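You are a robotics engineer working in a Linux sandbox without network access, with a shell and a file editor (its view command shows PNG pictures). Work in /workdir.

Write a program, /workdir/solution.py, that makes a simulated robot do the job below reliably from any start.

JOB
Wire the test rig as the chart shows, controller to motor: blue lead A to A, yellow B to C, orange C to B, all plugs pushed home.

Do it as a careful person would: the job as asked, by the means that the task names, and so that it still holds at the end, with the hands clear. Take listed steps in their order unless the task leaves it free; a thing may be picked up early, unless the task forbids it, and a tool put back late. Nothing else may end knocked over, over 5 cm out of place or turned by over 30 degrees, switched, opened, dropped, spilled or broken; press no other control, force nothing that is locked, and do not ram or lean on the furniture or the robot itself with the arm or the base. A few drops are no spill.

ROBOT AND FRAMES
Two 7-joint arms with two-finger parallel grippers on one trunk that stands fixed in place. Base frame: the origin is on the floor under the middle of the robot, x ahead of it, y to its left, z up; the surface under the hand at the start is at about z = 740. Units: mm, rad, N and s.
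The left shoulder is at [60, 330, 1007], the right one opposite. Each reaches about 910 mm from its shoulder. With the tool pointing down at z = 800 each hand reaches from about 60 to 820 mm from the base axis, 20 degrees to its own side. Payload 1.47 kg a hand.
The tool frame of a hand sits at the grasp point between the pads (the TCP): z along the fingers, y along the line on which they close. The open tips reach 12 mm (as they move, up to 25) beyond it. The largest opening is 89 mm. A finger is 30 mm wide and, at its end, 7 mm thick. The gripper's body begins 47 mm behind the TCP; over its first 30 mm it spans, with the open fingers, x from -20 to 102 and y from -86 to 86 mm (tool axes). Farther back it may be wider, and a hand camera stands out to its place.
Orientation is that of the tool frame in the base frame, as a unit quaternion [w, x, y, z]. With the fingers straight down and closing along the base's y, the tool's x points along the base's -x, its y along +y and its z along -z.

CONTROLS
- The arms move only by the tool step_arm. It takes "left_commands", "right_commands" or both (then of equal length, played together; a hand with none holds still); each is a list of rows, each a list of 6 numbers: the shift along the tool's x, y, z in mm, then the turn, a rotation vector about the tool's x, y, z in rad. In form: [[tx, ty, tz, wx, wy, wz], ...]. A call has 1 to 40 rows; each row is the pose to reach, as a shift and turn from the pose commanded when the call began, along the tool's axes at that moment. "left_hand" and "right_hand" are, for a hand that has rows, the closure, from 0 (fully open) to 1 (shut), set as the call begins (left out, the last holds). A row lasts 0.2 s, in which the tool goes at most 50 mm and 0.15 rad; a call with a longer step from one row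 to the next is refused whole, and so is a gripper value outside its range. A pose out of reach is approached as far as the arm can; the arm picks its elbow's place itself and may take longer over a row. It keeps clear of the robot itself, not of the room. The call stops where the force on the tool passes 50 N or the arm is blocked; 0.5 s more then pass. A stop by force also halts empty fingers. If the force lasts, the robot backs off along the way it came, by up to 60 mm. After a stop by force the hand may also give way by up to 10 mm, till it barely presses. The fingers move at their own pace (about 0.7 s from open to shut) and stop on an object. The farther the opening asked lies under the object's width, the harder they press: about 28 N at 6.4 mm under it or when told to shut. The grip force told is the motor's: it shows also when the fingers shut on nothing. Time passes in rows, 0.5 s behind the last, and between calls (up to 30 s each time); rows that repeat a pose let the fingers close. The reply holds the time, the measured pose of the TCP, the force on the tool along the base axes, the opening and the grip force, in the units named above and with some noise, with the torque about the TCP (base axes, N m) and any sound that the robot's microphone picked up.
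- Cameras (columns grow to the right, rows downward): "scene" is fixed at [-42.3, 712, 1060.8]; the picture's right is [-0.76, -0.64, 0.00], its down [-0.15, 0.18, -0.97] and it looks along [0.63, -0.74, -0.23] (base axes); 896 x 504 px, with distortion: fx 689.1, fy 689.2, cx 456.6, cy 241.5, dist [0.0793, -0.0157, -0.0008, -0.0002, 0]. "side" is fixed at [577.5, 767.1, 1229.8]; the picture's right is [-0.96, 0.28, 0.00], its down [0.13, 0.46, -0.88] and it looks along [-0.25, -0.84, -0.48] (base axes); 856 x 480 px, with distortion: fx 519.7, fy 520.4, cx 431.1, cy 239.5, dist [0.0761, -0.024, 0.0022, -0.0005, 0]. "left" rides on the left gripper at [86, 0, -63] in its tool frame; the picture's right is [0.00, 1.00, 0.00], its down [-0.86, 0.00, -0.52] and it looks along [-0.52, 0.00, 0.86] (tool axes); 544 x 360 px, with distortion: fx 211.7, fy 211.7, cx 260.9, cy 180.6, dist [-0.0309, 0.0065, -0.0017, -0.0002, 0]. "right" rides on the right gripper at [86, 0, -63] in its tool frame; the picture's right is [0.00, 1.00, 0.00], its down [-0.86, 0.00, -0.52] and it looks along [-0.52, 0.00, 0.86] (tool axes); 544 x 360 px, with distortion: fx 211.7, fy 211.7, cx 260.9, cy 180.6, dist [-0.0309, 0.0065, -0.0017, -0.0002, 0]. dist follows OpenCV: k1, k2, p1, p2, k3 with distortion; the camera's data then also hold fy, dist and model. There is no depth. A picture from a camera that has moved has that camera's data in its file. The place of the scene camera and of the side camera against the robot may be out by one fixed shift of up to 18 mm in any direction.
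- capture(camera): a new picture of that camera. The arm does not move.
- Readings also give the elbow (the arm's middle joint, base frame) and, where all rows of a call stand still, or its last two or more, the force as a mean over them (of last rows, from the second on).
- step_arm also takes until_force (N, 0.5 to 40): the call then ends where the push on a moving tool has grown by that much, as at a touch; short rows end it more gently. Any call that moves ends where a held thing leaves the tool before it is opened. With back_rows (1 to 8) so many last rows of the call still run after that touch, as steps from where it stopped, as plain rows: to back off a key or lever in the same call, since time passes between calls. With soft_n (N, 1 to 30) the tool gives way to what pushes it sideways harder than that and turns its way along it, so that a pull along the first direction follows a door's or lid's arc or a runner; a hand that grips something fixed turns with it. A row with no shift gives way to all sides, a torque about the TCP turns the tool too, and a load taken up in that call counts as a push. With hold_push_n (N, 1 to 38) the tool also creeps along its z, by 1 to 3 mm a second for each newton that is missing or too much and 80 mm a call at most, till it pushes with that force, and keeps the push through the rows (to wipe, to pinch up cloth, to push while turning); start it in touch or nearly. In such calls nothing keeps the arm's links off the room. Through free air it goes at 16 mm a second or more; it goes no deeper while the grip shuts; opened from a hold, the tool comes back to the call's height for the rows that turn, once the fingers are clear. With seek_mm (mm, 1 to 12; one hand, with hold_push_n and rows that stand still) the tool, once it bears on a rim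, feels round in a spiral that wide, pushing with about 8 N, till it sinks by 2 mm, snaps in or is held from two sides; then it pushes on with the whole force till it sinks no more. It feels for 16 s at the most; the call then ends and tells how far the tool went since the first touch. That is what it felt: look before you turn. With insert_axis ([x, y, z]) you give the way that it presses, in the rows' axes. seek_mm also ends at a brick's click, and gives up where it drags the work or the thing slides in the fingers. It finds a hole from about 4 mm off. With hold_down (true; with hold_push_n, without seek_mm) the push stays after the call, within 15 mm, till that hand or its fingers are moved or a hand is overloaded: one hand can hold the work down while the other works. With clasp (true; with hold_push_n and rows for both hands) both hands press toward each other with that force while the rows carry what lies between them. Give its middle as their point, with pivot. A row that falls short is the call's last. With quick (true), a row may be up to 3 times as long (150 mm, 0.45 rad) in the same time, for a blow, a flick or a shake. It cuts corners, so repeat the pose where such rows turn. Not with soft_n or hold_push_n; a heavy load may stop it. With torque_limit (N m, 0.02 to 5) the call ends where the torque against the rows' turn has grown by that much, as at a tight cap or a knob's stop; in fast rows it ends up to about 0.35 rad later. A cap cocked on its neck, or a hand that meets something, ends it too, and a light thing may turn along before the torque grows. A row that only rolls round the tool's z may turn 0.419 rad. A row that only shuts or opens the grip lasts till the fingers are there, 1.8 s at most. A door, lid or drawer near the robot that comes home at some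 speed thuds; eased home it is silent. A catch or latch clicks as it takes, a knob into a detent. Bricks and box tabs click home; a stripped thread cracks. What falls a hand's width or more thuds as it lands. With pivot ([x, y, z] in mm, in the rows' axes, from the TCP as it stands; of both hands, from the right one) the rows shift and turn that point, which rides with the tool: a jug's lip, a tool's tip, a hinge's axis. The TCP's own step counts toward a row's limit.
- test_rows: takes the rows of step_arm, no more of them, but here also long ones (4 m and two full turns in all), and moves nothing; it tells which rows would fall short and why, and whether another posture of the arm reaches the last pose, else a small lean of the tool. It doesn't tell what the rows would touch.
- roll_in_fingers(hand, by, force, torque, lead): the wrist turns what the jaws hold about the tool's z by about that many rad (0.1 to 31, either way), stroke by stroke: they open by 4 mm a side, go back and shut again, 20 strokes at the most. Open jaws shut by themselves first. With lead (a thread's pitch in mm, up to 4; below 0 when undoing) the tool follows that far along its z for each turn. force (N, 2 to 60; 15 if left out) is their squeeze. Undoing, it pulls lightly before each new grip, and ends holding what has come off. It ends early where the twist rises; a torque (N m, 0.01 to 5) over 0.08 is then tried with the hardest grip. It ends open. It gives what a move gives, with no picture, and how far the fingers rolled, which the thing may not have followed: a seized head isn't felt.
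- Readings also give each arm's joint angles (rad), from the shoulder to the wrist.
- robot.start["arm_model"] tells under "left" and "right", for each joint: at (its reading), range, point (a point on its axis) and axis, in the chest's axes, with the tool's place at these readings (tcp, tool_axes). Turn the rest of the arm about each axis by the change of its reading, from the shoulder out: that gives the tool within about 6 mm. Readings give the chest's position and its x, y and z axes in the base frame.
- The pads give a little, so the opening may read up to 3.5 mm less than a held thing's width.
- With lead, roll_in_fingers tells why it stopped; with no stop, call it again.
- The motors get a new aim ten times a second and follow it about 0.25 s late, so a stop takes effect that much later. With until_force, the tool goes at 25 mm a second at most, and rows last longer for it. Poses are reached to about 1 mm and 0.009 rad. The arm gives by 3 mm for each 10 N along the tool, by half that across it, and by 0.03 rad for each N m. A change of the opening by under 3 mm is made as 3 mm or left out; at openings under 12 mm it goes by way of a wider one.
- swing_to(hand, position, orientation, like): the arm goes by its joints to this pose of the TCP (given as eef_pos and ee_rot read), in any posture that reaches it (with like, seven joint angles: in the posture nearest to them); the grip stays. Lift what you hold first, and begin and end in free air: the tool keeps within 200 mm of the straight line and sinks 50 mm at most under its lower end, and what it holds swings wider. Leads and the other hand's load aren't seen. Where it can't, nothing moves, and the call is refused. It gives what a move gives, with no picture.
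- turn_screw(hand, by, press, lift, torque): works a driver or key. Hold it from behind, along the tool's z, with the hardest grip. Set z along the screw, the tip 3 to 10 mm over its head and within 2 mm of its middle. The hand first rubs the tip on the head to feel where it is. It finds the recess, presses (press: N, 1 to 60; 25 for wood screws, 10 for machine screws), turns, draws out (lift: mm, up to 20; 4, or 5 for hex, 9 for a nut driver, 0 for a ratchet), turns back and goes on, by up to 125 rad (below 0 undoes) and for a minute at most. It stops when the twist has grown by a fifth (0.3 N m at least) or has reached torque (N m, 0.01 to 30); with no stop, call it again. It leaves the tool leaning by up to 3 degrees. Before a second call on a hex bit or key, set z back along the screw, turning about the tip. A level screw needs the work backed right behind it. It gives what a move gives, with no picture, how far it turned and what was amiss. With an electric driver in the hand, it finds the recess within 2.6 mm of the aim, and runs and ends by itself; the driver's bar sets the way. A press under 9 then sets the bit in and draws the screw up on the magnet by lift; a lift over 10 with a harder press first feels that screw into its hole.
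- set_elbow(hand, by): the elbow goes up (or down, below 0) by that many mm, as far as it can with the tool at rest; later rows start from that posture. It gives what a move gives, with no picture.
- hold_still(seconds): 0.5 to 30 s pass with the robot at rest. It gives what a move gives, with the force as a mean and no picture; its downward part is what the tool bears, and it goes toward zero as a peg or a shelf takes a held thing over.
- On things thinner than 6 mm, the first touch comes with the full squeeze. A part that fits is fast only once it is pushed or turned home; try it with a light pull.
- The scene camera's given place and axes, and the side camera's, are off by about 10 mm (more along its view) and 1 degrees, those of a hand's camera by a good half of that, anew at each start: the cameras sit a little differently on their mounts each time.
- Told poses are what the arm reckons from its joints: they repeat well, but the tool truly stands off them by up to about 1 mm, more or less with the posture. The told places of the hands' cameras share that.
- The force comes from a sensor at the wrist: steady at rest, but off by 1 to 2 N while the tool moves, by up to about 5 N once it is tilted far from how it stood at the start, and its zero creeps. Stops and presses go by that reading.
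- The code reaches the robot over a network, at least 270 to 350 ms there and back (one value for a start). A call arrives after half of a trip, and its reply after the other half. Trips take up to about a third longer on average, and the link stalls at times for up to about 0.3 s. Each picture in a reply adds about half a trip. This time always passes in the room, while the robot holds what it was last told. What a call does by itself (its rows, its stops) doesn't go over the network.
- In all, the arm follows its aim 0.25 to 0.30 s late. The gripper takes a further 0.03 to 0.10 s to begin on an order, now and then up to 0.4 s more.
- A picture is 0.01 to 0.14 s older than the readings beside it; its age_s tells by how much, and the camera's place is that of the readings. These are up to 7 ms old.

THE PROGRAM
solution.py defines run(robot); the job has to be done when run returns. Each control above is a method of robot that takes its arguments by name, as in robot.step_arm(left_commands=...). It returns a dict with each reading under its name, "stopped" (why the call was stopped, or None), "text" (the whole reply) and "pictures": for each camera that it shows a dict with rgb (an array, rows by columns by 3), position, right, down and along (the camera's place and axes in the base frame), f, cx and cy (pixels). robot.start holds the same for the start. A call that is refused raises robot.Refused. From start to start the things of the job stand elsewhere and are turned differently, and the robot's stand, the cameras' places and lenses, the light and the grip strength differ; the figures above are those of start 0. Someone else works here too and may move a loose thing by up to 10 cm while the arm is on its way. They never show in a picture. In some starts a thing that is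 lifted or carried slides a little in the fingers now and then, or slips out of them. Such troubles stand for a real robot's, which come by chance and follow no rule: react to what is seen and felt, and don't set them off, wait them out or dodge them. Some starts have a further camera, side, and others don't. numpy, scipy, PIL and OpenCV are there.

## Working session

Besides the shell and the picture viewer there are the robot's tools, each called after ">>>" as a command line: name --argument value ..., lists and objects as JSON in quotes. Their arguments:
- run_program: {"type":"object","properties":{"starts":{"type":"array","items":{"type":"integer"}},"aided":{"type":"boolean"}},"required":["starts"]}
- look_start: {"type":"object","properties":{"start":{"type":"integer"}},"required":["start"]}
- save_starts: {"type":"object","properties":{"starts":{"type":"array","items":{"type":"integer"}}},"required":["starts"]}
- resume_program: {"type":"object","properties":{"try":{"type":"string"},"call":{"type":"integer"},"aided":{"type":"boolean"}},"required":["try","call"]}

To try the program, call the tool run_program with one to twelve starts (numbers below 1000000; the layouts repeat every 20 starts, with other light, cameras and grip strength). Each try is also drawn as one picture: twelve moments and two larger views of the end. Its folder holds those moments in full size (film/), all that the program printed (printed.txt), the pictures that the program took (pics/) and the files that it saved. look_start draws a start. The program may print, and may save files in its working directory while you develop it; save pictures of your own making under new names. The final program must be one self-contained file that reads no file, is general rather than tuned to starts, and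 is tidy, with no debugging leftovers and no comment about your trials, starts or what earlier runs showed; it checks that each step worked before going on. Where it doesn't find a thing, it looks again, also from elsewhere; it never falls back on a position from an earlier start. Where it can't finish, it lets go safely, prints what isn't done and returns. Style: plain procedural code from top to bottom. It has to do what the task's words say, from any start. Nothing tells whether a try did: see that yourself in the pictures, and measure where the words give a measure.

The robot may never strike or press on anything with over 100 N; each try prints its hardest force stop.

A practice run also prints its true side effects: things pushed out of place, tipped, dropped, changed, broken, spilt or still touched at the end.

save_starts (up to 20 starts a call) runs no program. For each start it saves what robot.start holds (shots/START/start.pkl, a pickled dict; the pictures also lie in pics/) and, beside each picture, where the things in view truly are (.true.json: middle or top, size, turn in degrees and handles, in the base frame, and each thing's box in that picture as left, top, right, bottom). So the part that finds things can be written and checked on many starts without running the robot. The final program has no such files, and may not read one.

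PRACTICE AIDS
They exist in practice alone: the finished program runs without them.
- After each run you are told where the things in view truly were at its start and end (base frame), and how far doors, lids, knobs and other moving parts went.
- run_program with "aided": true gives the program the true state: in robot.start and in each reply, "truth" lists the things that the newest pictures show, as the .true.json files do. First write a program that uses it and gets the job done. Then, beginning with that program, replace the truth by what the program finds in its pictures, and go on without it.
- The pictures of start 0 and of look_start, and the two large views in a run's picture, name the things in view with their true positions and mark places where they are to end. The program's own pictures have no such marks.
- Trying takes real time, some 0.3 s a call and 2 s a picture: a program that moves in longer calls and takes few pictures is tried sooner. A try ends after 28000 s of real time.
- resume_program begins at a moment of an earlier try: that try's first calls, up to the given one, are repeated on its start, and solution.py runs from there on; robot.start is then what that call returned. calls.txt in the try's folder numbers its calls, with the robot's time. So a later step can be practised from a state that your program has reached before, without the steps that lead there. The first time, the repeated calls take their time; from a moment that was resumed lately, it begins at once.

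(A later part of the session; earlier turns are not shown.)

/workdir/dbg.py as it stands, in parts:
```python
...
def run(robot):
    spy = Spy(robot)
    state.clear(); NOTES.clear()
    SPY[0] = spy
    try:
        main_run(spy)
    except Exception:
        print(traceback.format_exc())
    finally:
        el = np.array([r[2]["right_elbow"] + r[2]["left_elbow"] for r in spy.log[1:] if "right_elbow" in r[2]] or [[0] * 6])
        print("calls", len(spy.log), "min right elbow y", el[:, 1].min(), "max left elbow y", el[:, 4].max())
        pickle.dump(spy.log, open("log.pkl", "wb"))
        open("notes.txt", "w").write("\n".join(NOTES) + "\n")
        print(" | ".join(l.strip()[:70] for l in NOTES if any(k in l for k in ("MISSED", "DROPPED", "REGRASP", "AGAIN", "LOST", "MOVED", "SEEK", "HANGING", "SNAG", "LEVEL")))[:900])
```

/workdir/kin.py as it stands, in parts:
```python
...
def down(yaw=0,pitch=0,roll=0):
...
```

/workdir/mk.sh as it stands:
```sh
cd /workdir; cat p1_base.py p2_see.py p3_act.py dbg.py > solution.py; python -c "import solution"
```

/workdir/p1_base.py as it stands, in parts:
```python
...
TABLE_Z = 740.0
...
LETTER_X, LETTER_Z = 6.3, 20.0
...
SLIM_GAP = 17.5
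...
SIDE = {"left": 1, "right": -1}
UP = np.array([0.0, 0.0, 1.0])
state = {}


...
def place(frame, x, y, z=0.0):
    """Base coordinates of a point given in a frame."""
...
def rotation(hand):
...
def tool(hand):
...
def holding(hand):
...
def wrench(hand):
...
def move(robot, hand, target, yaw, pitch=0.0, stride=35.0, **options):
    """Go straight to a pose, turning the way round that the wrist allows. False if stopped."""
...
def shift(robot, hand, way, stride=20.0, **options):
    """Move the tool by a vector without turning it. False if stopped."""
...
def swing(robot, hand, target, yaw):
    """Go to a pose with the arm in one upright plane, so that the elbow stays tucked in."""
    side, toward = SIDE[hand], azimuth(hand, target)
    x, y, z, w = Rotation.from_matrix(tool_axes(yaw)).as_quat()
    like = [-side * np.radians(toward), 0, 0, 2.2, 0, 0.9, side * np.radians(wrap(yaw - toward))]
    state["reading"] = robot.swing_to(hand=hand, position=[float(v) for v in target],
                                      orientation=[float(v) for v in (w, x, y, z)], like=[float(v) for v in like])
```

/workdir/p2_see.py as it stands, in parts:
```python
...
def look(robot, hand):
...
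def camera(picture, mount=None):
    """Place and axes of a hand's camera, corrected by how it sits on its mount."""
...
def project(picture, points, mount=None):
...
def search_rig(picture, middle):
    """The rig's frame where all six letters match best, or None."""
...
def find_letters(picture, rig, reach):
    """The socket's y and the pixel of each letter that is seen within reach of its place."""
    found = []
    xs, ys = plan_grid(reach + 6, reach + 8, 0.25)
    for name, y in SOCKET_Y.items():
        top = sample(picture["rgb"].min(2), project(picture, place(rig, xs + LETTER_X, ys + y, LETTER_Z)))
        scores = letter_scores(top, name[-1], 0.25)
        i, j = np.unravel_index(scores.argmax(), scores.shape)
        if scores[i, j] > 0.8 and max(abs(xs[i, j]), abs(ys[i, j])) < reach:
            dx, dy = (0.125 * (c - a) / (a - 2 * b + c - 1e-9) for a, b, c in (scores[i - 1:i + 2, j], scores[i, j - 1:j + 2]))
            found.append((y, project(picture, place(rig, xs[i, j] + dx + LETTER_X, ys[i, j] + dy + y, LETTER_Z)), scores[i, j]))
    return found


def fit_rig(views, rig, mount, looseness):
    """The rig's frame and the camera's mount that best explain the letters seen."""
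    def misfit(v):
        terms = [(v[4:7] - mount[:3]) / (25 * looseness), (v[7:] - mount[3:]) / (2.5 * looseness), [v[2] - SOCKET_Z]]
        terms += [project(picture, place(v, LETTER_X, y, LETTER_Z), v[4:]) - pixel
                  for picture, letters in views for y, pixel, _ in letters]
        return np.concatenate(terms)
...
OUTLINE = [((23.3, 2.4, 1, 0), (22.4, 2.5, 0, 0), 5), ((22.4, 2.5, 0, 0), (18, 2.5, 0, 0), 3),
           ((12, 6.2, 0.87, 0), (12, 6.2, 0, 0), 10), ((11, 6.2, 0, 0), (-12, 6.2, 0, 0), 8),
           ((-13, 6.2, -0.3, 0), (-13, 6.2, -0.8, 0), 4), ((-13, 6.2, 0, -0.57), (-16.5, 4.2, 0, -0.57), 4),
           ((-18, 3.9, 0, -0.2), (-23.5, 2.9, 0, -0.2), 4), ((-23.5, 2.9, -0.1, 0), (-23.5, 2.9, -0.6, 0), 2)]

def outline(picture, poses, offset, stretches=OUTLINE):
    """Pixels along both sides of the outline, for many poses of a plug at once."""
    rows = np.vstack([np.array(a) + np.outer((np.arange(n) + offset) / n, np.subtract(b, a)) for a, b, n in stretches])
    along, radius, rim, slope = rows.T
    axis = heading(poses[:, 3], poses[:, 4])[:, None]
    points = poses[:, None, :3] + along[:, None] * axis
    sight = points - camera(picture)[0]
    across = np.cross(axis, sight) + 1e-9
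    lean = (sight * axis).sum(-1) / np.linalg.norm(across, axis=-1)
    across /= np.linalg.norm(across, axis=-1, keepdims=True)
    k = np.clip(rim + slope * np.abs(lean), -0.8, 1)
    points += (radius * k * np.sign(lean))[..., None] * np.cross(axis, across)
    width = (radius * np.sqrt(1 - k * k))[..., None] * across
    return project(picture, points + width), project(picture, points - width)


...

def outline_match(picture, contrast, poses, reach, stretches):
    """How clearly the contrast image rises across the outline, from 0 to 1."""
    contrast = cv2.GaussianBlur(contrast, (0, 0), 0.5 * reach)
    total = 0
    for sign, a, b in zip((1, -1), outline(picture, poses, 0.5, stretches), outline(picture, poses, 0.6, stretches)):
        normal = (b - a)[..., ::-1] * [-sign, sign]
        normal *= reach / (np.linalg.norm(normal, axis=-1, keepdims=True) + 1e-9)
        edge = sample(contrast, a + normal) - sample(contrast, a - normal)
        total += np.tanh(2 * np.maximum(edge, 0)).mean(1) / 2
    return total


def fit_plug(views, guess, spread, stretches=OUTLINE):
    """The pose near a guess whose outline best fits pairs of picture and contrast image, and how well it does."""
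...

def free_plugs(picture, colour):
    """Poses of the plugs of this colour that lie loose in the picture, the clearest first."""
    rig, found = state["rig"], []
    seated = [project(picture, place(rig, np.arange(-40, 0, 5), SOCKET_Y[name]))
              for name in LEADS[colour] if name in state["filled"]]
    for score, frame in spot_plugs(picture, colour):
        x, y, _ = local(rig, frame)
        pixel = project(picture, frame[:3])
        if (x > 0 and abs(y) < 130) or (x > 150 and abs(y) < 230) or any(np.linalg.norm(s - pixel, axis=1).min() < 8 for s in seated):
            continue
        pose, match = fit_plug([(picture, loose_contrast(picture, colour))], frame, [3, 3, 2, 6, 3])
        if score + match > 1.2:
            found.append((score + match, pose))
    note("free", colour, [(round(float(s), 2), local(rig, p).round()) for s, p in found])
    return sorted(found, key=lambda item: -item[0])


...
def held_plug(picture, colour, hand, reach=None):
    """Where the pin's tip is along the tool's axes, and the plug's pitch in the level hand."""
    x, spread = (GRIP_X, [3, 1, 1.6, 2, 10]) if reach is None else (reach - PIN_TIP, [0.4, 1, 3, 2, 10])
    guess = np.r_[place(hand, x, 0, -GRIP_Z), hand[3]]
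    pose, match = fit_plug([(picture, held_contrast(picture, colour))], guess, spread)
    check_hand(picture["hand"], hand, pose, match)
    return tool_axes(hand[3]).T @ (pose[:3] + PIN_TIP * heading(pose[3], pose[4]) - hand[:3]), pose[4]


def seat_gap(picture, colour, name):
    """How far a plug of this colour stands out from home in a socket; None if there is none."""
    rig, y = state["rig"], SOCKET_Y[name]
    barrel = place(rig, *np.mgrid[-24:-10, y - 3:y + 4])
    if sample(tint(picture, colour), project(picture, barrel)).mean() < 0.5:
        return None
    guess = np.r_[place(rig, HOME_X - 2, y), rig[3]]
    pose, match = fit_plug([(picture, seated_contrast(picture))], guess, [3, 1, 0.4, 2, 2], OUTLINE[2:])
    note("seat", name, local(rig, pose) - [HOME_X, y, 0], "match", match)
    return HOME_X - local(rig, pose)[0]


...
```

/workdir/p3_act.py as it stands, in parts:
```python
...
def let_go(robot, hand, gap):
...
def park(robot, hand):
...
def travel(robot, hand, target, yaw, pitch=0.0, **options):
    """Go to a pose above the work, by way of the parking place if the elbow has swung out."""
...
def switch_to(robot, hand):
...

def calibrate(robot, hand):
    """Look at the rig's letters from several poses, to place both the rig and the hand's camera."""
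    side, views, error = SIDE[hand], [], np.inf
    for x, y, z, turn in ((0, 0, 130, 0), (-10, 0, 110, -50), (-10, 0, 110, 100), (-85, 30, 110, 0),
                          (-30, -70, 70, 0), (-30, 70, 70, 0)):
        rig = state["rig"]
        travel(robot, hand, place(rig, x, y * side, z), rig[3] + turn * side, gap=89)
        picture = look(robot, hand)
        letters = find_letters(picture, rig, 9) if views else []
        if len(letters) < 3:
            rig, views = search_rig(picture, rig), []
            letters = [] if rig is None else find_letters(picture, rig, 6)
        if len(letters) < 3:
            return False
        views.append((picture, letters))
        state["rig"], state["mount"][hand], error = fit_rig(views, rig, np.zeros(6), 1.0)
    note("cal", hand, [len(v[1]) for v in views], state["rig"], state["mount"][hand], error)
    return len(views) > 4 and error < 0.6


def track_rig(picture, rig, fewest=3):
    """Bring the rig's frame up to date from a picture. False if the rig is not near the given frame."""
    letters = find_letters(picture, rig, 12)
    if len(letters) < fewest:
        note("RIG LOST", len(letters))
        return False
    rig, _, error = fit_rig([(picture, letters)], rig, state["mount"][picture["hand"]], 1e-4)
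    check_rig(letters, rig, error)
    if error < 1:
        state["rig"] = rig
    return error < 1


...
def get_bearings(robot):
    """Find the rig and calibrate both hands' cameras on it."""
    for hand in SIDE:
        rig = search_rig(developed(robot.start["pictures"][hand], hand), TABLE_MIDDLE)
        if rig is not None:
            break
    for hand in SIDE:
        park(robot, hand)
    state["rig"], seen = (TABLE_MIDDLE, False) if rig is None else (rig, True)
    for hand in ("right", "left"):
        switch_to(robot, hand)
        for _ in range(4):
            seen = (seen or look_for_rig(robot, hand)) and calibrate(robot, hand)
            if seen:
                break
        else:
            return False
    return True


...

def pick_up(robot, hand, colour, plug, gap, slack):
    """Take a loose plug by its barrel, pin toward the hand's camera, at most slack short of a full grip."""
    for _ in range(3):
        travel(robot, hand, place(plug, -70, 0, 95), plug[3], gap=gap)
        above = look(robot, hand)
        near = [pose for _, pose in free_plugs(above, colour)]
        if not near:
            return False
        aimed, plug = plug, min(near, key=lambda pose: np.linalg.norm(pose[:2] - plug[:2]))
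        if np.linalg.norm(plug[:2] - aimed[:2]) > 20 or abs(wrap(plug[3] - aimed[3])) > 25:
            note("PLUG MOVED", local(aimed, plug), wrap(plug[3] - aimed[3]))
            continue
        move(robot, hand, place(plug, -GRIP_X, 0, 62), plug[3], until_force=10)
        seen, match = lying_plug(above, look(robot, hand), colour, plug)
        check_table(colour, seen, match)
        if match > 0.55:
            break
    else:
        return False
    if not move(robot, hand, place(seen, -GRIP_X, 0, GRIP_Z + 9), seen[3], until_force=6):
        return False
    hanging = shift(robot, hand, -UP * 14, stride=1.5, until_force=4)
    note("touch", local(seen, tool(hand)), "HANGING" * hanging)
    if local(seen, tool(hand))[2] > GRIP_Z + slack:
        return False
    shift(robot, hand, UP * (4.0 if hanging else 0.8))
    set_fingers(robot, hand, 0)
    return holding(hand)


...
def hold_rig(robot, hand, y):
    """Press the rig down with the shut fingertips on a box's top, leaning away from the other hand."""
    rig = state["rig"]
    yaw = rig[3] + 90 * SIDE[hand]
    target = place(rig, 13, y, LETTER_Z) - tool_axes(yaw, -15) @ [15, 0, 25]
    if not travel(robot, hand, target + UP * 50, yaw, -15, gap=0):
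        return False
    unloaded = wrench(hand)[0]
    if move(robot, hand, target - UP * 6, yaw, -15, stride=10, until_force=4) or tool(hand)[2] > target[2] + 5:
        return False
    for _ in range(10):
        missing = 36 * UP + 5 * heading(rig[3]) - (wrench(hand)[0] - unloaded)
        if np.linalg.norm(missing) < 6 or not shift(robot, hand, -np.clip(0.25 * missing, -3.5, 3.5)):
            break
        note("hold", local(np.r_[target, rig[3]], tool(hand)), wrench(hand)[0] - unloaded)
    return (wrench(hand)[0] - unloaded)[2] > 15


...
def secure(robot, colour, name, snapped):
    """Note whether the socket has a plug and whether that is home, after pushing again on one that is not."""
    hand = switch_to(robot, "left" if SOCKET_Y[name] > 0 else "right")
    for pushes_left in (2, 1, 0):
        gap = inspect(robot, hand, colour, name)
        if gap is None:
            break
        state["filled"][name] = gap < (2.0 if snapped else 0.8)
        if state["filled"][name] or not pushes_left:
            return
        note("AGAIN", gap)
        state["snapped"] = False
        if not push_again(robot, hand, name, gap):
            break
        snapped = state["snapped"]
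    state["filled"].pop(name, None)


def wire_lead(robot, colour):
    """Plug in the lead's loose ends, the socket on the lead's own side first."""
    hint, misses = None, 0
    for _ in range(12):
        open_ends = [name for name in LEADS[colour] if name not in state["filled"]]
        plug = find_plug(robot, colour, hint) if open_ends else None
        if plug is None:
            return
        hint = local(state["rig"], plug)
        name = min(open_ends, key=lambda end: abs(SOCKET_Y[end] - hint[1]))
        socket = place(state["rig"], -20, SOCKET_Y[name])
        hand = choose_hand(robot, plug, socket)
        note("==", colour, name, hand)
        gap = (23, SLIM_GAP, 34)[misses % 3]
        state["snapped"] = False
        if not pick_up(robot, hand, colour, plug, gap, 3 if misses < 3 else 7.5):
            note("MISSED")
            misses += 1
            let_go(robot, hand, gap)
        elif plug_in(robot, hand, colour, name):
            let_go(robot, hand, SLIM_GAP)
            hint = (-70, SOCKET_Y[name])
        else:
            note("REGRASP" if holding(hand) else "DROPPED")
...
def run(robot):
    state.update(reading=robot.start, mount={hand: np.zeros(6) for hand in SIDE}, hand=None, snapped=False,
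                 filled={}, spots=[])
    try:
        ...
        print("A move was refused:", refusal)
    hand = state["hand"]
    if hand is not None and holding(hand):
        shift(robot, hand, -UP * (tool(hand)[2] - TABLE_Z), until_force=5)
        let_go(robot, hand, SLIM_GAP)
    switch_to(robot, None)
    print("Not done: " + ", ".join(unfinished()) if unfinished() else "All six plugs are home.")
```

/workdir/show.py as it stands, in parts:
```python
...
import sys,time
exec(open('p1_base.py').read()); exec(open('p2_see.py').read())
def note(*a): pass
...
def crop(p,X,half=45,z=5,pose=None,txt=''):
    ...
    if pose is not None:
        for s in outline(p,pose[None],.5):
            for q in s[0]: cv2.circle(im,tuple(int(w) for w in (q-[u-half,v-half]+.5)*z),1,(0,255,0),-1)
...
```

View /workdir/v/a.png

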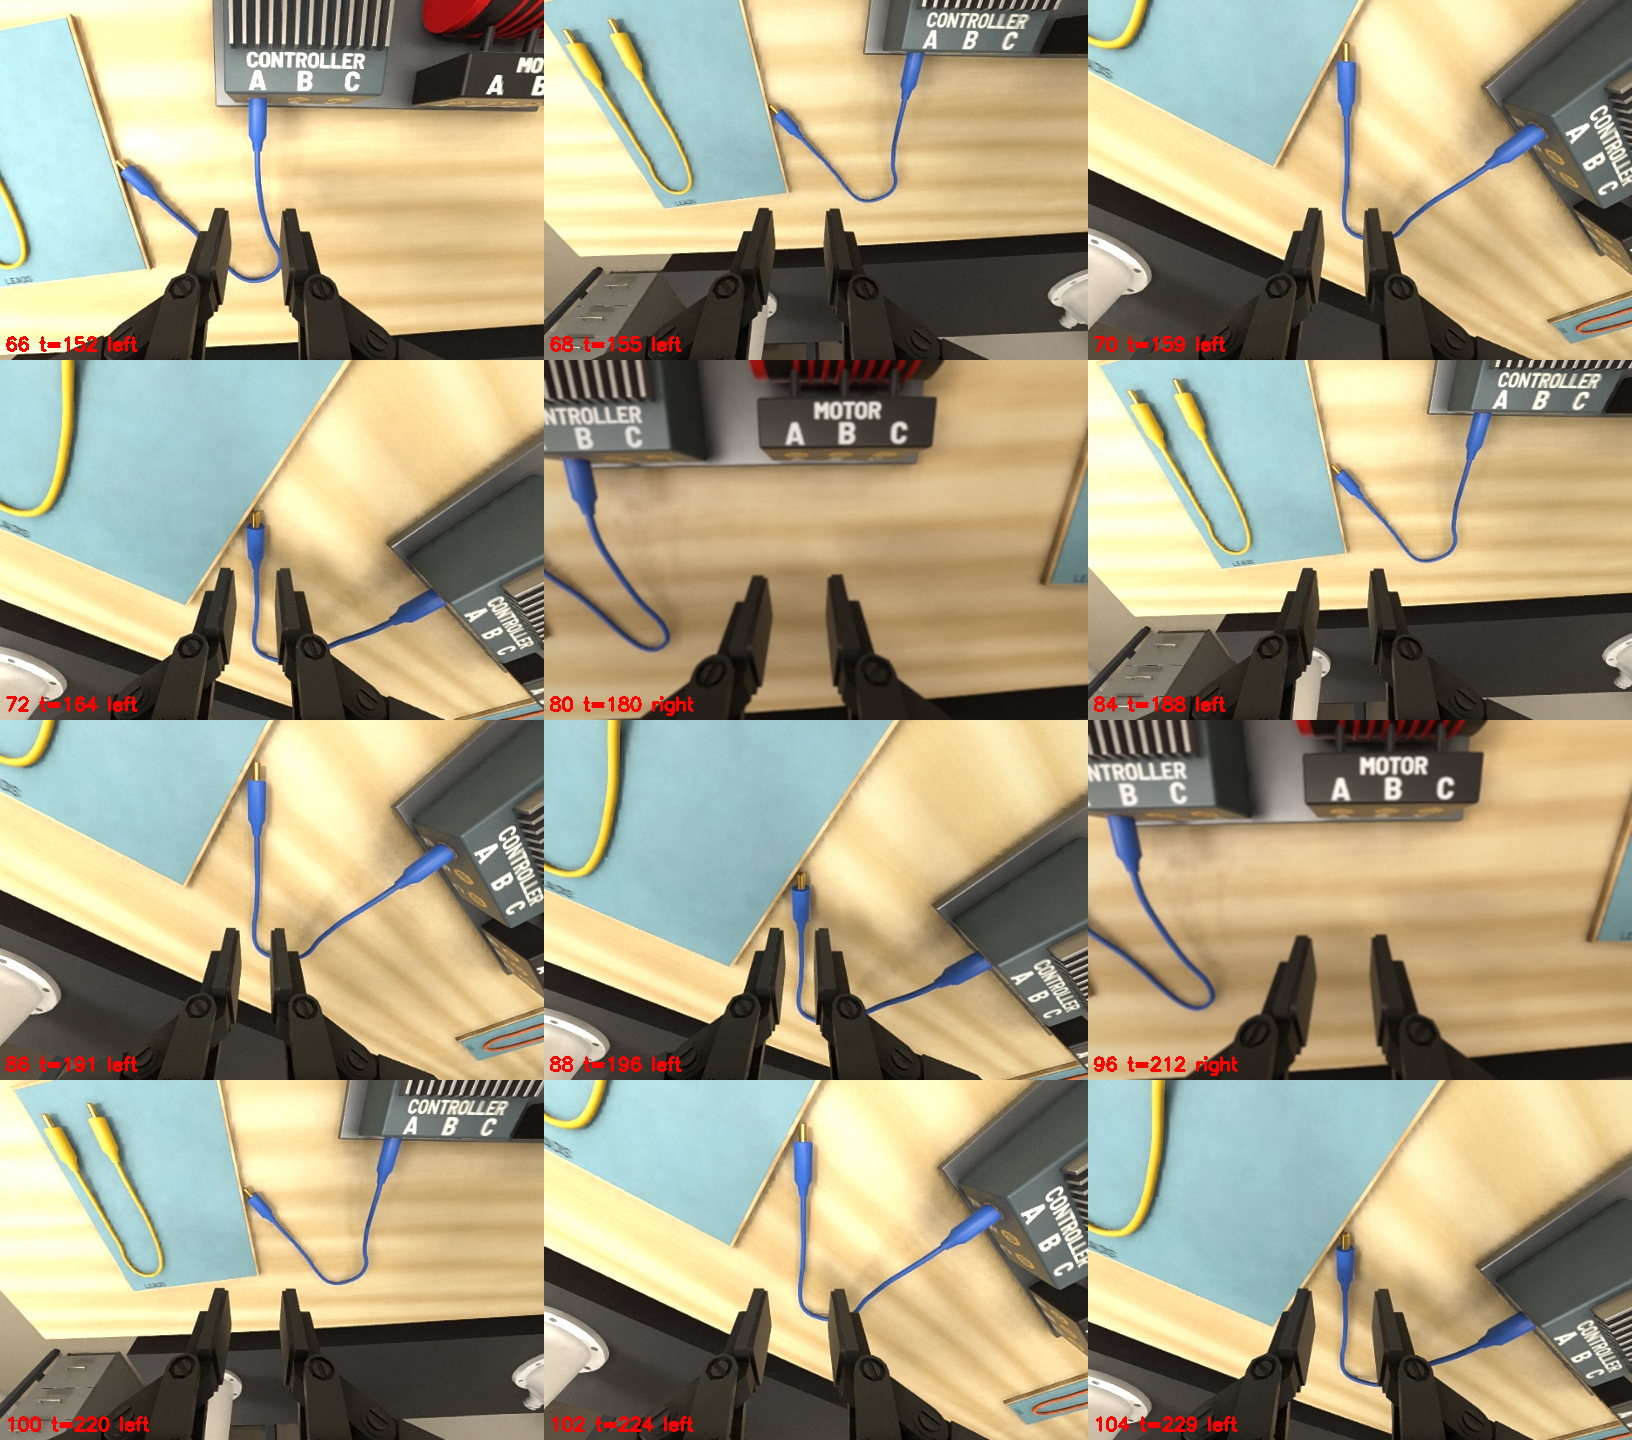

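```bash
cd /workdir; python t21.py 018_start15 231 262; sed -n 50,66p runs/018_start15/notes.txt | cut -c1-200; python t21.py 018_start55 618 636
```

```text
103 step_arm right 231.0 11 {'right_hand': 0.6741573033707865} [378.9 -59.8 841.5] [-0.3 -0.7  0.3] 28.8 None
105 step_arm left 235.7 15 {'left_hand': 1.0} [480.3  68.3 873.4] [ 0.1 -0.1  0.7] 0.0 None
106 step_arm left 239.0 7 {'until_force': 4} [479.8  70.2 824. ] [-0.2 -0.5  1.2] 0.0 stopped in row 7 (left hand): the force on the tool passed its limit at 50 N (the readings are from after the stop); the commanded pose is now the measured one
107 step_arm left 240.3 2 {} [479.9  69.9 824. ] [-0.8  0.5  7.4] 0.0 None
108 step_arm left 241.6 2 {} [479.8  69.9 824. ] [-1.4  0.9 12.4] 0.0 None
109 step_arm left 242.9 2 {} [479.7  69.9 824. ] [-1.6  1.3 16.9] 0.0 None
110 step_arm left 244.2 2 {} [479.6  69.9 824.1] [-2.2  2.  23.2] 0.0 None
111 step_arm left 245.6 2 {} [479.5  69.9 824.1] [-2.5  2.3 27.8] 0.0 None
112 step_arm left 246.8 2 {} [479.3  69.9 824.1] [ 1.   1.4 29.3] 0.0 None
113 step_arm left 248.2 2 {} [479.1  69.9 824.1] [ 0.6  0.6 32.5] 0.0 None
114 step_arm left 249.5 2 {} [479.   69.9 824.1] [ 2.3  0.1 33.2] 0.0 None
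115 step_arm right 251.8 7 {'right_hand': 0.8033707865168539} [439.2 -62.4 842.4] [-0.3 -0.1  0.3] 17.9 None
116 step_arm right 254.7 3 {'until_force': 10} [438.5 -62.3 797.2] [-0.3 -0.5 -0.2] 17.9 None
117 step_arm right 256.6 4 {'right_hand': 1.0} [438.1 -61.1 797.6] [-0.4  1.9 -0.2] 12.0 None
118 step_arm right 258.1 3 {} [438.3 -61.2 797.8] [-5.9  0.   4. ] 12.0 None
119 step_arm right 259.6 3 {} [438.3 -61.3 797.8] [-8.9 -0.7  4. ] 12.0 None
120 step_arm right 261.1 3 {} [438.2 -61.1 797.6] [-11.1   0.8   2.6] 12.0 None
 231.0 AGAIN 4.16
   [106 step_arm t=239.0] ['stopped in row 7 (left hand): the force on the tool passed its limit at 50 N (the readings are from after the stop); the commanded pose is now the measured one']
 240.3 hold [0.32 0.92 0.05] [-0.9  0.6  6.7]
 241.6 hold [0.22 0.91 0.05] [-1.5  1.  11.7]
 242.9 hold [0.12 0.91 0.05] [-1.7  1.4 16.2]
 244.2 hold [0.02 0.91 0.15] [-2.3  2.1 22.5]
 245.6 hold [-0.08  0.91  0.15] [-2.6  2.4 27.1]
 246.8 hold [-0.28  0.9   0.15] [ 0.9  1.5 28.6]
 248.2 hold [-0.48  0.9   0.15] [ 0.5  0.7 31.8]
 249.5 hold [-0.58  0.9   0.15] [ 2.2  0.2 32.5]
 258.1    push [4.5 1.1 0.3] F [-5.6 -0.   3.7] M [ 0.04 -0.03 -0.01] ypr [-0.  -0.2 -0.3] 
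 259.6    push [4.5 1.1 0.3] F [-8.6 -0.8  3.7] M [ 0.    0.01 -0.02] ypr [ 0.1 -0.2 -0.5] 
 261.1    push [4.5 1.2 0.2] F [-10.8   0.7   2.3] M [0.03 0.02 0.  ] ypr [-0.1 -0.  -0.6] 
 262.6    push [4.5 1.2 0.2] F [-15.1  -1.    5. ] M [ 0.02  0.01 -0.02] ypr [-0.2 -0.2 -0.6] 
 264.2    push [4.7 1.3 0.1] F [-16.8  -0.5   4. ] M [ 0.05  0.   -0.02] ypr [-0.1 -0.5 -0.6] 
 265.7    push [5.2 1.2 0.3] F [-18.8  -1.3   3. ] M [ 0.05 -0.02 -0.01] ypr [-0.1 -0.2 -1.1] 
   [124 step_arm t=267.2] ['heard: snap']
298 step_arm left 618.8 11 {'left_hand': 0.6741573033707865} [381.9  27.6 841.5] [ 0.7 -0.5 -0.6] 28.9 None
300 step_arm right 623.5 15 {'right_hand': 1.0} [ 477.1 -106.2  874.5] [-0.2  0.3  0.3] 0.0 None
301 step_arm right 626.9 7 {'until_force': 4} [ 479.3 -106.5  823.9] [-1.8 -1.2  7.6] 0.0 None
302 step_arm left 628.7 4 {'left_hand': 0.8033707865168539} [381.6  28.1 841.8] [ 0.7  0.1 -0.8] 16.7 None
303 step_arm right 630.8 6 {} [ 478.1 -106.5  904.7] [-0.6  0.3 -0.2] 0.0 None
304 swing_to right 633.9 0 {'hand': 'right'} [ 360.4 -350.   969.8] [-0.6  0.3  0. ] 0.0 None
305 step_arm left 635.2 2 {'left_hand': 0.6741573033707865} [382.7  28.3 841.5] [ 0.1 -0.5  0. ] 28.9 None
```

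```bash
cd /workdir; python - <<'E'
s=open('p3_act.py').read()
def rep(a,b,n=1):
    global s
    assert s.count(a)==n,(a,s.count(a)); s=s.replace(a,b)
a=s.index('def calibrate'); b=s.index('def track_rig')
s=s[:a]+'''def calibrate(robot, hand):
    """Look at the rig's letters from several poses, to place both the rig and the hand's camera."""
    side, views = SIDE[hand], []
    for x, y, z, turn in ((0, 0, 130, 0), (-10, 0, 110, -50), (-10, 0, 110, 100), (-85, 30, 110, 0),
                          (-30, -70, 70, 0), (-30, 70, 70, 0)):
        rig = state["rig"]
        travel(robot, hand, place(rig, x, y * side, z), rig[3] + turn * side, gap=89)
        picture = look(robot, hand)
        letters = find_letters(picture, rig, 9) if views else []
        if len(letters) < 3:
            rig = search_rig(picture, rig)
            letters = [] if rig is None else find_letters(picture, rig, 6)
        if len(letters) < 3:
            continue
        views.append((picture, letters))
        rig, mount, error = fit_rig(views, rig, np.zeros(6), 1.0)
        note("cal", hand, [len(v[1]) for v in views], rig, mount, error)
        if error > 0.5 or np.linalg.norm(mount[:3]) > 45:
            break
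        state["rig"], state["mount"][hand] = rig, mount
    else:
        return len(views) > 4
    return False


'''+s[b:]
open('p3_act.py','w').write(s)
E
grep -n "seen = (seen" -B4 -A6 p3_act.py
```

```text
105-    state["rig"], seen = (TABLE_MIDDLE, False) if rig is None else (rig, True)
106-    for hand in ("right", "left"):
107-        switch_to(robot, hand)
108-        for _ in range(4):
109:            seen = (seen or look_for_rig(robot, hand)) and calibrate(robot, hand)
110-            if seen:
111-                break
112-        else:
113-            return False
114-    return True
115-
```

```bash
cd /workdir; python - <<'E'
s=open('p3_act.py').read()
def rep(a,b,n=1):
    global s
    assert s.count(a)==n,(a,s.count(a)); s=s.replace(a,b)
rep('''            break
        state["rig"], state["mount"][hand] = rig, mount
    else:
        return len(views) > 4
    return False
''','''            state["mount"][hand] = np.zeros(6)
            return False
        state["rig"], state["mount"][hand] = rig, mount
    return len(views) > 4
''')
rep('''    if not travel(robot, hand, target + UP * 50, yaw, -15, gap=0):
        return False
    unloaded = wrench(hand)[0]
    if move(robot, hand, target - UP * 6, yaw, -15, stride=10, until_force=4) or tool(hand)[2] > target[2] + 5:
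        return False
''','''    if not (travel(robot, hand, target + UP * 50, yaw, -15, gap=0)
            and move(robot, hand, target + UP * 7, yaw, -15, until_force=4)):
        return False
    unloaded = wrench(hand)[0]
    shift(robot, hand, -UP * 15, stride=1.5, until_force=4)
    if abs(tool(hand)[2] - target[2]) > 5:
        return False
''')
rep('''def pick_up(''','''def brush_clear(robot, hand):
    """With one finger standing on something beside the plug, sweep the plug away from that side."""
    unloaded, across = wrench(hand), rotation(hand)[:, 1]
    shift(robot, hand, -UP * 3, stride=1.5)
    blocked = np.sign(np.cross(UP, (wrench(hand) - unloaded)[1]) @ across)
    note("BRUSH", blocked, (wrench(hand) - unloaded).ravel(), np.cross(UP, (wrench(hand) - unloaded)[1]) @ across)
    shift(robot, hand, UP * 3.8)
    shift(robot, hand, -blocked * across * (state["reading"][hand + "_finger_gap"] / 2 + 12), until_force=6)


def pick_up(''')
rep('''GRIP_Z + slack:
        return False
''','''GRIP_Z + slack:
        brush_clear(robot, hand)
        return False
''')
rep('''(23, SLIM_GAP, 34)[misses % 3]''','''(23, SLIM_GAP, 23, 34)[misses % 4]''')
rep('''3 if misses < 3 else 7.5''','''3 if misses < 3 else 5.5''')
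open('p3_act.py','w').write(s)
s=open('dbg.py').read()
rep('"SNAG", "LEVEL"','"SNAG", "LEVEL", "BRUSH"')
open('dbg.py','w').write(s)
E
sh mk.sh; grep -n "" runs/018_start17/calls.txt | sed -n '60,76p'
```

```text
60:60 142.9 s step_arm
61:61 144.4 s step_arm
62:62 145.9 s step_arm
63:63 147.8 s step_arm
64:64 149.6 s step_arm
65:65 152.1 s step_arm
66:66 152.5 s capture
67:67 155.3 s step_arm
68:68 155.6 s capture
69:69 158.7 s step_arm
70:70 159.0 s capture
71:71 163.7 s step_arm
72:72 164.0 s capture
73:73 167.2 s step_arm
74:74 168.8 s step_arm
75:75 170.4 s step_arm
76:76 172.3 s step_arm
```

>>> run_program --starts '[78,17,57,37]' --aided true

```text
start 78: the program ran to its end; ended at 807 s after 390 calls; force stops 0; side effects: none; picture: runs/019_start78/film.png
truly, at the start (base frame, mm): blue phase lead middle [428.0, 248.0, 750.0]; blue bullet plug middle [522.0, 253.0, 753.0], turned -101.0 degrees; blue bullet plug middle [514.0, 210.0, 753.0], turned -100.0 degrees; yellow phase lead middle [444.0, 337.0, 750.0]; yellow bullet plug middle [539.0, 341.0, 753.0], turned -101.0 degrees; yellow bullet plug middle [531.0, 298.0, 753.0], turned -100.0 degrees; orange phase lead middle [441.0, -350.0, 750.0]; orange bullet plug middle [518.0, -295.0, 753.0], turned -68.0 degrees; orange bullet plug middle [534.0, -336.0, 753.0], turned -68.0 degrees; first lead board middle [460.0, 288.0, 743.0], turned -101.0 degrees; motor test rig middle [507.0, 13.0, 774.0], turned -101.0 degrees; second lead board middle [463.0, -341.0, 743.0], turned -68.0 degrees; wiring chart middle [744.0, 12.0, 873.0], turned -98.0 degrees
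truly, at the end (base frame, mm): blue phase lead middle [382.0, 59.0, 760.0]; blue bullet plug middle [441.0, -21.0, 776.0], turned -101.0 degrees; blue bullet plug middle [462.0, 120.0, 776.0], turned -97.0 degrees; yellow phase lead middle [376.0, 19.0, 768.0]; yellow bullet plug middle [432.0, -76.0, 776.0], turned -101.0 degrees; yellow bullet plug middle [458.0, 92.0, 776.0], turned -97.0 degrees; orange phase lead middle [366.0, 18.0, 774.0]; orange bullet plug middle [436.0, -49.0, 776.0], turned -100.0 degrees; orange bullet plug middle [454.0, 65.0, 776.0], turned -98.0 degrees; second lead board middle [463.0, -341.0, 743.0], turned -68.0 degrees; first lead board middle [460.0, 288.0, 743.0], turned -101.0 degrees; motor test rig middle [511.0, 12.0, 774.0], turned -99.0 degrees; wing nut middle [473.0, 371.0, 545.0], turned -90.0 degrees
All six plugs are home.
calls 390 min right elbow y -348.1 max left elbow y 340.9
244.7 AGAIN 4.35 | 380.9 AGAIN 3.82 | 528.2 AGAIN 4.39

start 17: the program ran to its end; ended at 760 s after 371 calls; force stops 0; side effects: none; picture: runs/019_start17/film.png
truly, at the start (base frame, mm): blue phase lead middle [407.0, 262.0, 750.0]; blue bullet plug middle [497.0, 292.0, 753.0], turned -85.0 degrees; blue bullet plug middle [500.0, 248.0, 753.0], turned -85.0 degrees; yellow phase lead middle [399.0, 352.0, 750.0]; yellow bullet plug middle [489.0, 382.0, 753.0], turned -85.0 degrees; yellow bullet plug middle [493.0, 338.0, 753.0], turned -85.0 degrees; orange phase lead middle [416.0, -334.0, 750.0]; orange bullet plug middle [510.0, -325.0, 753.0], turned -98.0 degrees; orange bullet plug middle [504.0, -368.0, 753.0], turned -98.0 degrees; first lead board middle [428.0, 309.0, 743.0], turned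 -85.0 degrees; motor test rig middle [515.0, -15.0, 774.0], turned -95.0 degrees; second lead board middle [440.0, -337.0, 743.0], turned -98.0 degrees; wiring chart middle [719.0, 5.0, 873.0], turned -97.0 degrees
truly, at the end (base frame, mm): blue phase lead middle [385.0, 20.0, 764.0]; blue bullet plug middle [448.0, -54.0, 776.0], turned -96.0 degrees; blue bullet plug middle [459.0, 89.0, 776.0], turned -92.0 degrees; yellow phase lead middle [379.0, -15.0, 764.0]; yellow bullet plug middle [444.0, -109.0, 776.0], turned -96.0 degrees; yellow bullet plug middle [457.0, 61.0, 776.0], turned -93.0 degrees; orange phase lead middle [371.0, -22.0, 773.0]; orange bullet plug middle [446.0, -82.0, 776.0], turned -96.0 degrees; orange bullet plug middle [455.0, 33.0, 776.0], turned -93.0 degrees; first lead board middle [428.0, 309.0, 743.0], turned -85.0 degrees; second lead board middle [440.0, -337.0, 743.0], turned -98.0 degrees; motor test rig middle [516.0, -15.0, 774.0], turned -94.0 degrees
All six plugs are home.
calls 371 min right elbow y -351.9 max left elbow y 337.9
319.4 AGAIN 4.1 | 547.1 AGAIN 3.95 | 682.4 AGAIN 5.63

start 57: the program ran to its end; ended at 944 s after 473 calls; force stops 0; side effects: none; picture: runs/019_start57/film.png
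truly, at the start (base frame, mm): blue phase lead middle [407.0, 262.0, 750.0]; blue bullet plug middle [497.0, 292.0, 753.0], turned -85.0 degrees; blue bullet plug middle [501.0, 248.0, 753.0], turned -85.0 degrees; yellow phase lead middle [399.0, 352.0, 750.0]; yellow bullet plug middle [489.0, 382.0, 753.0], turned -85.0 degrees; yellow bullet plug middle [493.0, 338.0, 753.0], turned -85.0 degrees; orange phase lead middle [416.0, -334.0, 750.0]; orange bullet plug middle [510.0, -325.0, 753.0], turned -98.0 degrees; orange bullet plug middle [504.0, -369.0, 753.0], turned -98.0 degrees; first lead board middle [428.0, 309.0, 743.0], turned -85.0 degrees; motor test rig middle [515.0, -15.0, 774.0], turned -95.0 degrees; wiring chart middle [719.0, 5.0, 873.0], turned -97.0 degrees; second lead board middle [440.0, -338.0, 743.0], turned -98.0 degrees
truly, at the end (base frame, mm): blue phase lead middle [388.0, 16.0, 764.0]; blue bullet plug middle [454.0, -56.0, 776.0], turned -94.0 degrees; blue bullet plug middle [460.0, 87.0, 776.0], turned -90.0 degrees; yellow phase lead middle [382.0, -19.0, 764.0]; yellow bullet plug middle [451.0, -112.0, 776.0], turned -95.0 degrees; yellow bullet plug middle [459.0, 59.0, 776.0], turned -91.0 degrees; orange phase lead middle [375.0, -26.0, 774.0]; orange bullet plug middle [452.0, -84.0, 776.0], turned -94.0 degrees; orange bullet plug middle [457.0, 31.0, 776.0], turned -91.0 degrees; first lead board middle [428.0, 309.0, 743.0], turned -85.0 degrees; second lead board middle [440.0, -338.0, 743.0], turned -98.0 degrees; motor test rig middle [520.0, -15.0, 774.0], turned -93.0 degrees
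All six plugs are home.
calls 473 min right elbow y -346.9 max left elbow y 341.0
147.5 AGAIN 3.77 | 223.6 BRUSH -1.0 [-2.3   0.5   6.9   0.14  0.12  0.03] -0.18 | 226.7 MISSED | 407.5 AGAIN 4.12 | 487.4 touch [-7.23 -1.19 16.95] HANGING | 556.0 AGAIN 4.36 | 692.0 SEEK 3.89 | 712.1 AGAIN 4.69 | 853.2 AGAIN 5.37

start 37: the program ran to its end; ended at 737 s after 368 calls; force stops 0; side effects: none; picture: runs/019_start37/film.png
truly, at the start (base frame, mm): blue phase lead middle [407.0, 262.0, 750.0]; blue bullet plug middle [497.0, 292.0, 753.0], turned -85.0 degrees; blue bullet plug middle [501.0, 248.0, 753.0], turned -85.0 degrees; yellow phase lead middle [399.0, 352.0, 750.0]; yellow bullet plug middle [489.0, 382.0, 753.0], turned -85.0 degrees; yellow bullet plug middle [493.0, 338.0, 753.0], turned -85.0 degrees; orange phase lead middle [416.0, -334.0, 750.0]; orange bullet plug middle [510.0, -325.0, 753.0], turned -98.0 degrees; orange bullet plug middle [504.0, -369.0, 753.0], turned -98.0 degrees; motor test rig middle [515.0, -15.0, 774.0], turned -95.0 degrees; wiring chart middle [719.0, 5.0, 873.0], turned -97.0 degrees; first lead board middle [428.0, 309.0, 743.0], turned -85.0 degrees; second lead board middle [440.0, -338.0, 743.0], turned -98.0 degrees
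truly, at the end (base frame, mm): blue phase lead middle [385.0, 22.0, 759.0]; blue bullet plug middle [448.0, -53.0, 776.0], turned -96.0 degrees; blue bullet plug middle [459.0, 89.0, 776.0], turned -93.0 degrees; yellow phase lead middle [379.0, -15.0, 768.0]; yellow bullet plug middle [443.0, -109.0, 776.0], turned -96.0 degrees; yellow bullet plug middle [457.0, 62.0, 775.0], turned -95.0 degrees; orange phase lead middle [370.0, -21.0, 777.0]; orange bullet plug middle [445.0, -81.0, 776.0], turned -96.0 degrees; orange bullet plug middle [455.0, 34.0, 776.0], turned -95.0 degrees; first lead board middle [428.0, 309.0, 743.0], turned -85.0 degrees; second lead board middle [440.0, -338.0, 743.0], turned -98.0 degrees; motor test rig middle [516.0, -15.0, 774.0], turned -95.0 degrees
All six plugs are home.
calls 368 min right elbow y -350.0 max left elbow y 337.9
148.0 AGAIN 3.71 | 225.3 BRUSH -1.0 [-2.6   0.4   6.9   0.14  0.07  0.06] -0.15 | 228.6 MISSED | 321.4 AGAIN 4.43
```

```bash
cd /workdir; python - <<'E'
def edit(f, pairs):
    s=open(f).read()
    for a,b in pairs:
        assert s.count(a)==1,(a,s.count(a)); s=s.replace(a,b)
    open(f,'w').write(s)
edit('p3_act.py',[('''    hand = state["hand"]
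    if hand is not None and holding(hand):
        shift(robot, hand, -UP * (tool(hand)[2] - TABLE_Z), until_force=5)
        let_go(robot, hand, SLIM_GAP)
    switch_to(robot, None)
''','''    for hand in SIDE:
        if holding(hand):
            shift(robot, hand, -UP * (tool(hand)[2] - TABLE_Z), stride=4, until_force=5)
            let_go(robot, hand, SLIM_GAP)
        park(robot, hand)
'''),
('''    """Note whether the socket has a plug and whether that is home, after pushing again on one that is not."""''',
 '''    """Record whether the socket has a plug and whether that is home, after pushing again on one that is not."""'''),
('''    """Plug in the lead's loose ends, the socket on the lead's own side first."""''',
 '''    """Plug in the lead's loose ends, each into the nearer of its open sockets."""'''),
])
edit('p2_see.py',[
('''            dx, dy = (0.125 * (c - a) / (a - 2 * b + c - 1e-9) for a, b, c in (scores[i - 1:i + 2, j], scores[i, j - 1:j + 2]))
            found.append((y, project(picture, place(rig, xs[i, j] + dx + LETTER_X, ys[i, j] + dy + y, LETTER_Z)), scores[i, j]))
''','''            dx, dy = (0.125 * (c - a) / (a - 2 * b + c - 1e-9)
                      for a, b, c in (scores[i - 1:i + 2, j], scores[i, j - 1:j + 2]))
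            found.append((y, project(picture, place(rig, xs[i, j] + dx + LETTER_X, ys[i, j] + dy + y, LETTER_Z))))
'''),
("for y, pixel, _ in letters]","for y, pixel in letters]"),
('''        if (x > 0 and abs(y) < 130) or (x > 150 and abs(y) < 230) or any(np.linalg.norm(s - pixel, axis=1).min() < 8 for s in seated):
            continue
''','''        on_rig_or_chart = (x > 0 and abs(y) < 130) or (x > 150 and abs(y) < 230)
        if on_rig_or_chart or any(np.linalg.norm(line - pixel, axis=1).min() < 8 for line in seated):
            continue
'''),
('''    """Poses of the plugs of this colour that lie loose in the picture, the clearest first."""''',
 '''    """Score and pose of each plug of this colour that lies loose in the picture, the clearest first."""'''),
('''    for sign, a, b in zip((1, -1), outline(picture, poses, 0.5, stretches), outline(picture, poses, 0.6, stretches)):
''','''    points, ahead = (outline(picture, poses, offset, stretches) for offset in (0.5, 0.6))
    for sign, a, b in zip((1, -1), points, ahead):
'''),
('def outline(picture, poses, offset, stretches=OUTLINE):','def outline(picture, poses, offset, stretches):'),
('''    rows = np.vstack([np.array(a) + np.outer((np.arange(n) + offset) / n, np.subtract(b, a)) for a, b, n in stretches])
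    along, radius, rim, slope = rows.T
''','''    rows = [a + np.outer((np.arange(n) + offset) / n, np.subtract(b, a)) for a, b, n in stretches]
    along, radius, rim, slope = np.vstack(rows).T
'''),
('''def outline_match(''','''# Fitting a plug's outline to pictures

def outline_match('''),
('''def free_plugs(''','''def free_plugs('''),
])
edit('p1_base.py',[('''state = {}
''','''
# reading: the last reply; rig: its frame; mount: each hand camera's offset; hand: the one at work;
# snapped: whether a snap was heard; filled: for each socket with a plug, whether that is home;
# spots: where plugs have been set down.
state = {}
'''),
('''    state["reading"] = robot.swing_to(hand=hand, position=[float(v) for v in target],
                                      orientation=[float(v) for v in (w, x, y, z)], like=[float(v) for v in like])
''','''    state["reading"] = robot.swing_to(hand=hand, position=target.tolist(), orientation=np.r_[w, x, y, z].tolist(),
                                      like=np.array(like).tolist())
''')])
E
sed -i 's/outline(p,pose\[None\],.5)/outline(p,pose[None],.5,OUTLINE)/' show.py
cat > fin.py <<'E'
import re
s=''.join(open(f).read() for f in ('p1_base.py','p2_see.py','p3_act.py'))
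s=''.join(l for l in s.splitlines(True) if not re.match(r'\s*(note|check_table|check_hand|check_rig|check_push)\(',l))
s=s.replace('pose, match = fit_plug([(picture, held_contrast','pose, _ = fit_plug([(picture, held_contrast').replace('pose, match = fit_plug([(picture, seated_contrast','pose, _ = fit_plug([(picture, seated_contrast')
s=re.sub(r'\n{2,}(# [A-Z][^\n]*\n\n)',r'\n\n\n\1',s)
open('solution.py','w').write(s)
E
python fin.py; python -c "import solution"; python -m pyflakes solution.py 2>&1 | head; awk 'length>119{print FILENAME": "FNR": "length}' solution.py; wc -l solution.py; grep -n "note\|check_\|truth\|open(" solution.py; grep -n "^#" solution.py
```

```text
python3.13: No module named pyflakes
852 solution.py
38:# reading: the last reply; rig: its frame; mount: each hand camera's offset; hand: the one at work;
39:# snapped: whether a snap was heard; filled: for each socket with a plug, whether that is home;
40:# spots: where plugs have been set down.
44:# Geometry
70:# Arms
156:# Pictures
200:# Finding the rig by the letters that stand over its sockets
255:# Finding plugs
290:# Stretches of a plug's outline from tip to tail, each from a first to a last value of: place along the
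291:# plug, radius, how far round the rim it lies, and slope of the surface; then the number of samples.
314:# Images that are low on a plug and about 1 higher beside it
332:# Fitting a plug's outline to pictures
426:# Getting about
470:# Keeping track of the rig
536:# Handling plugs
```

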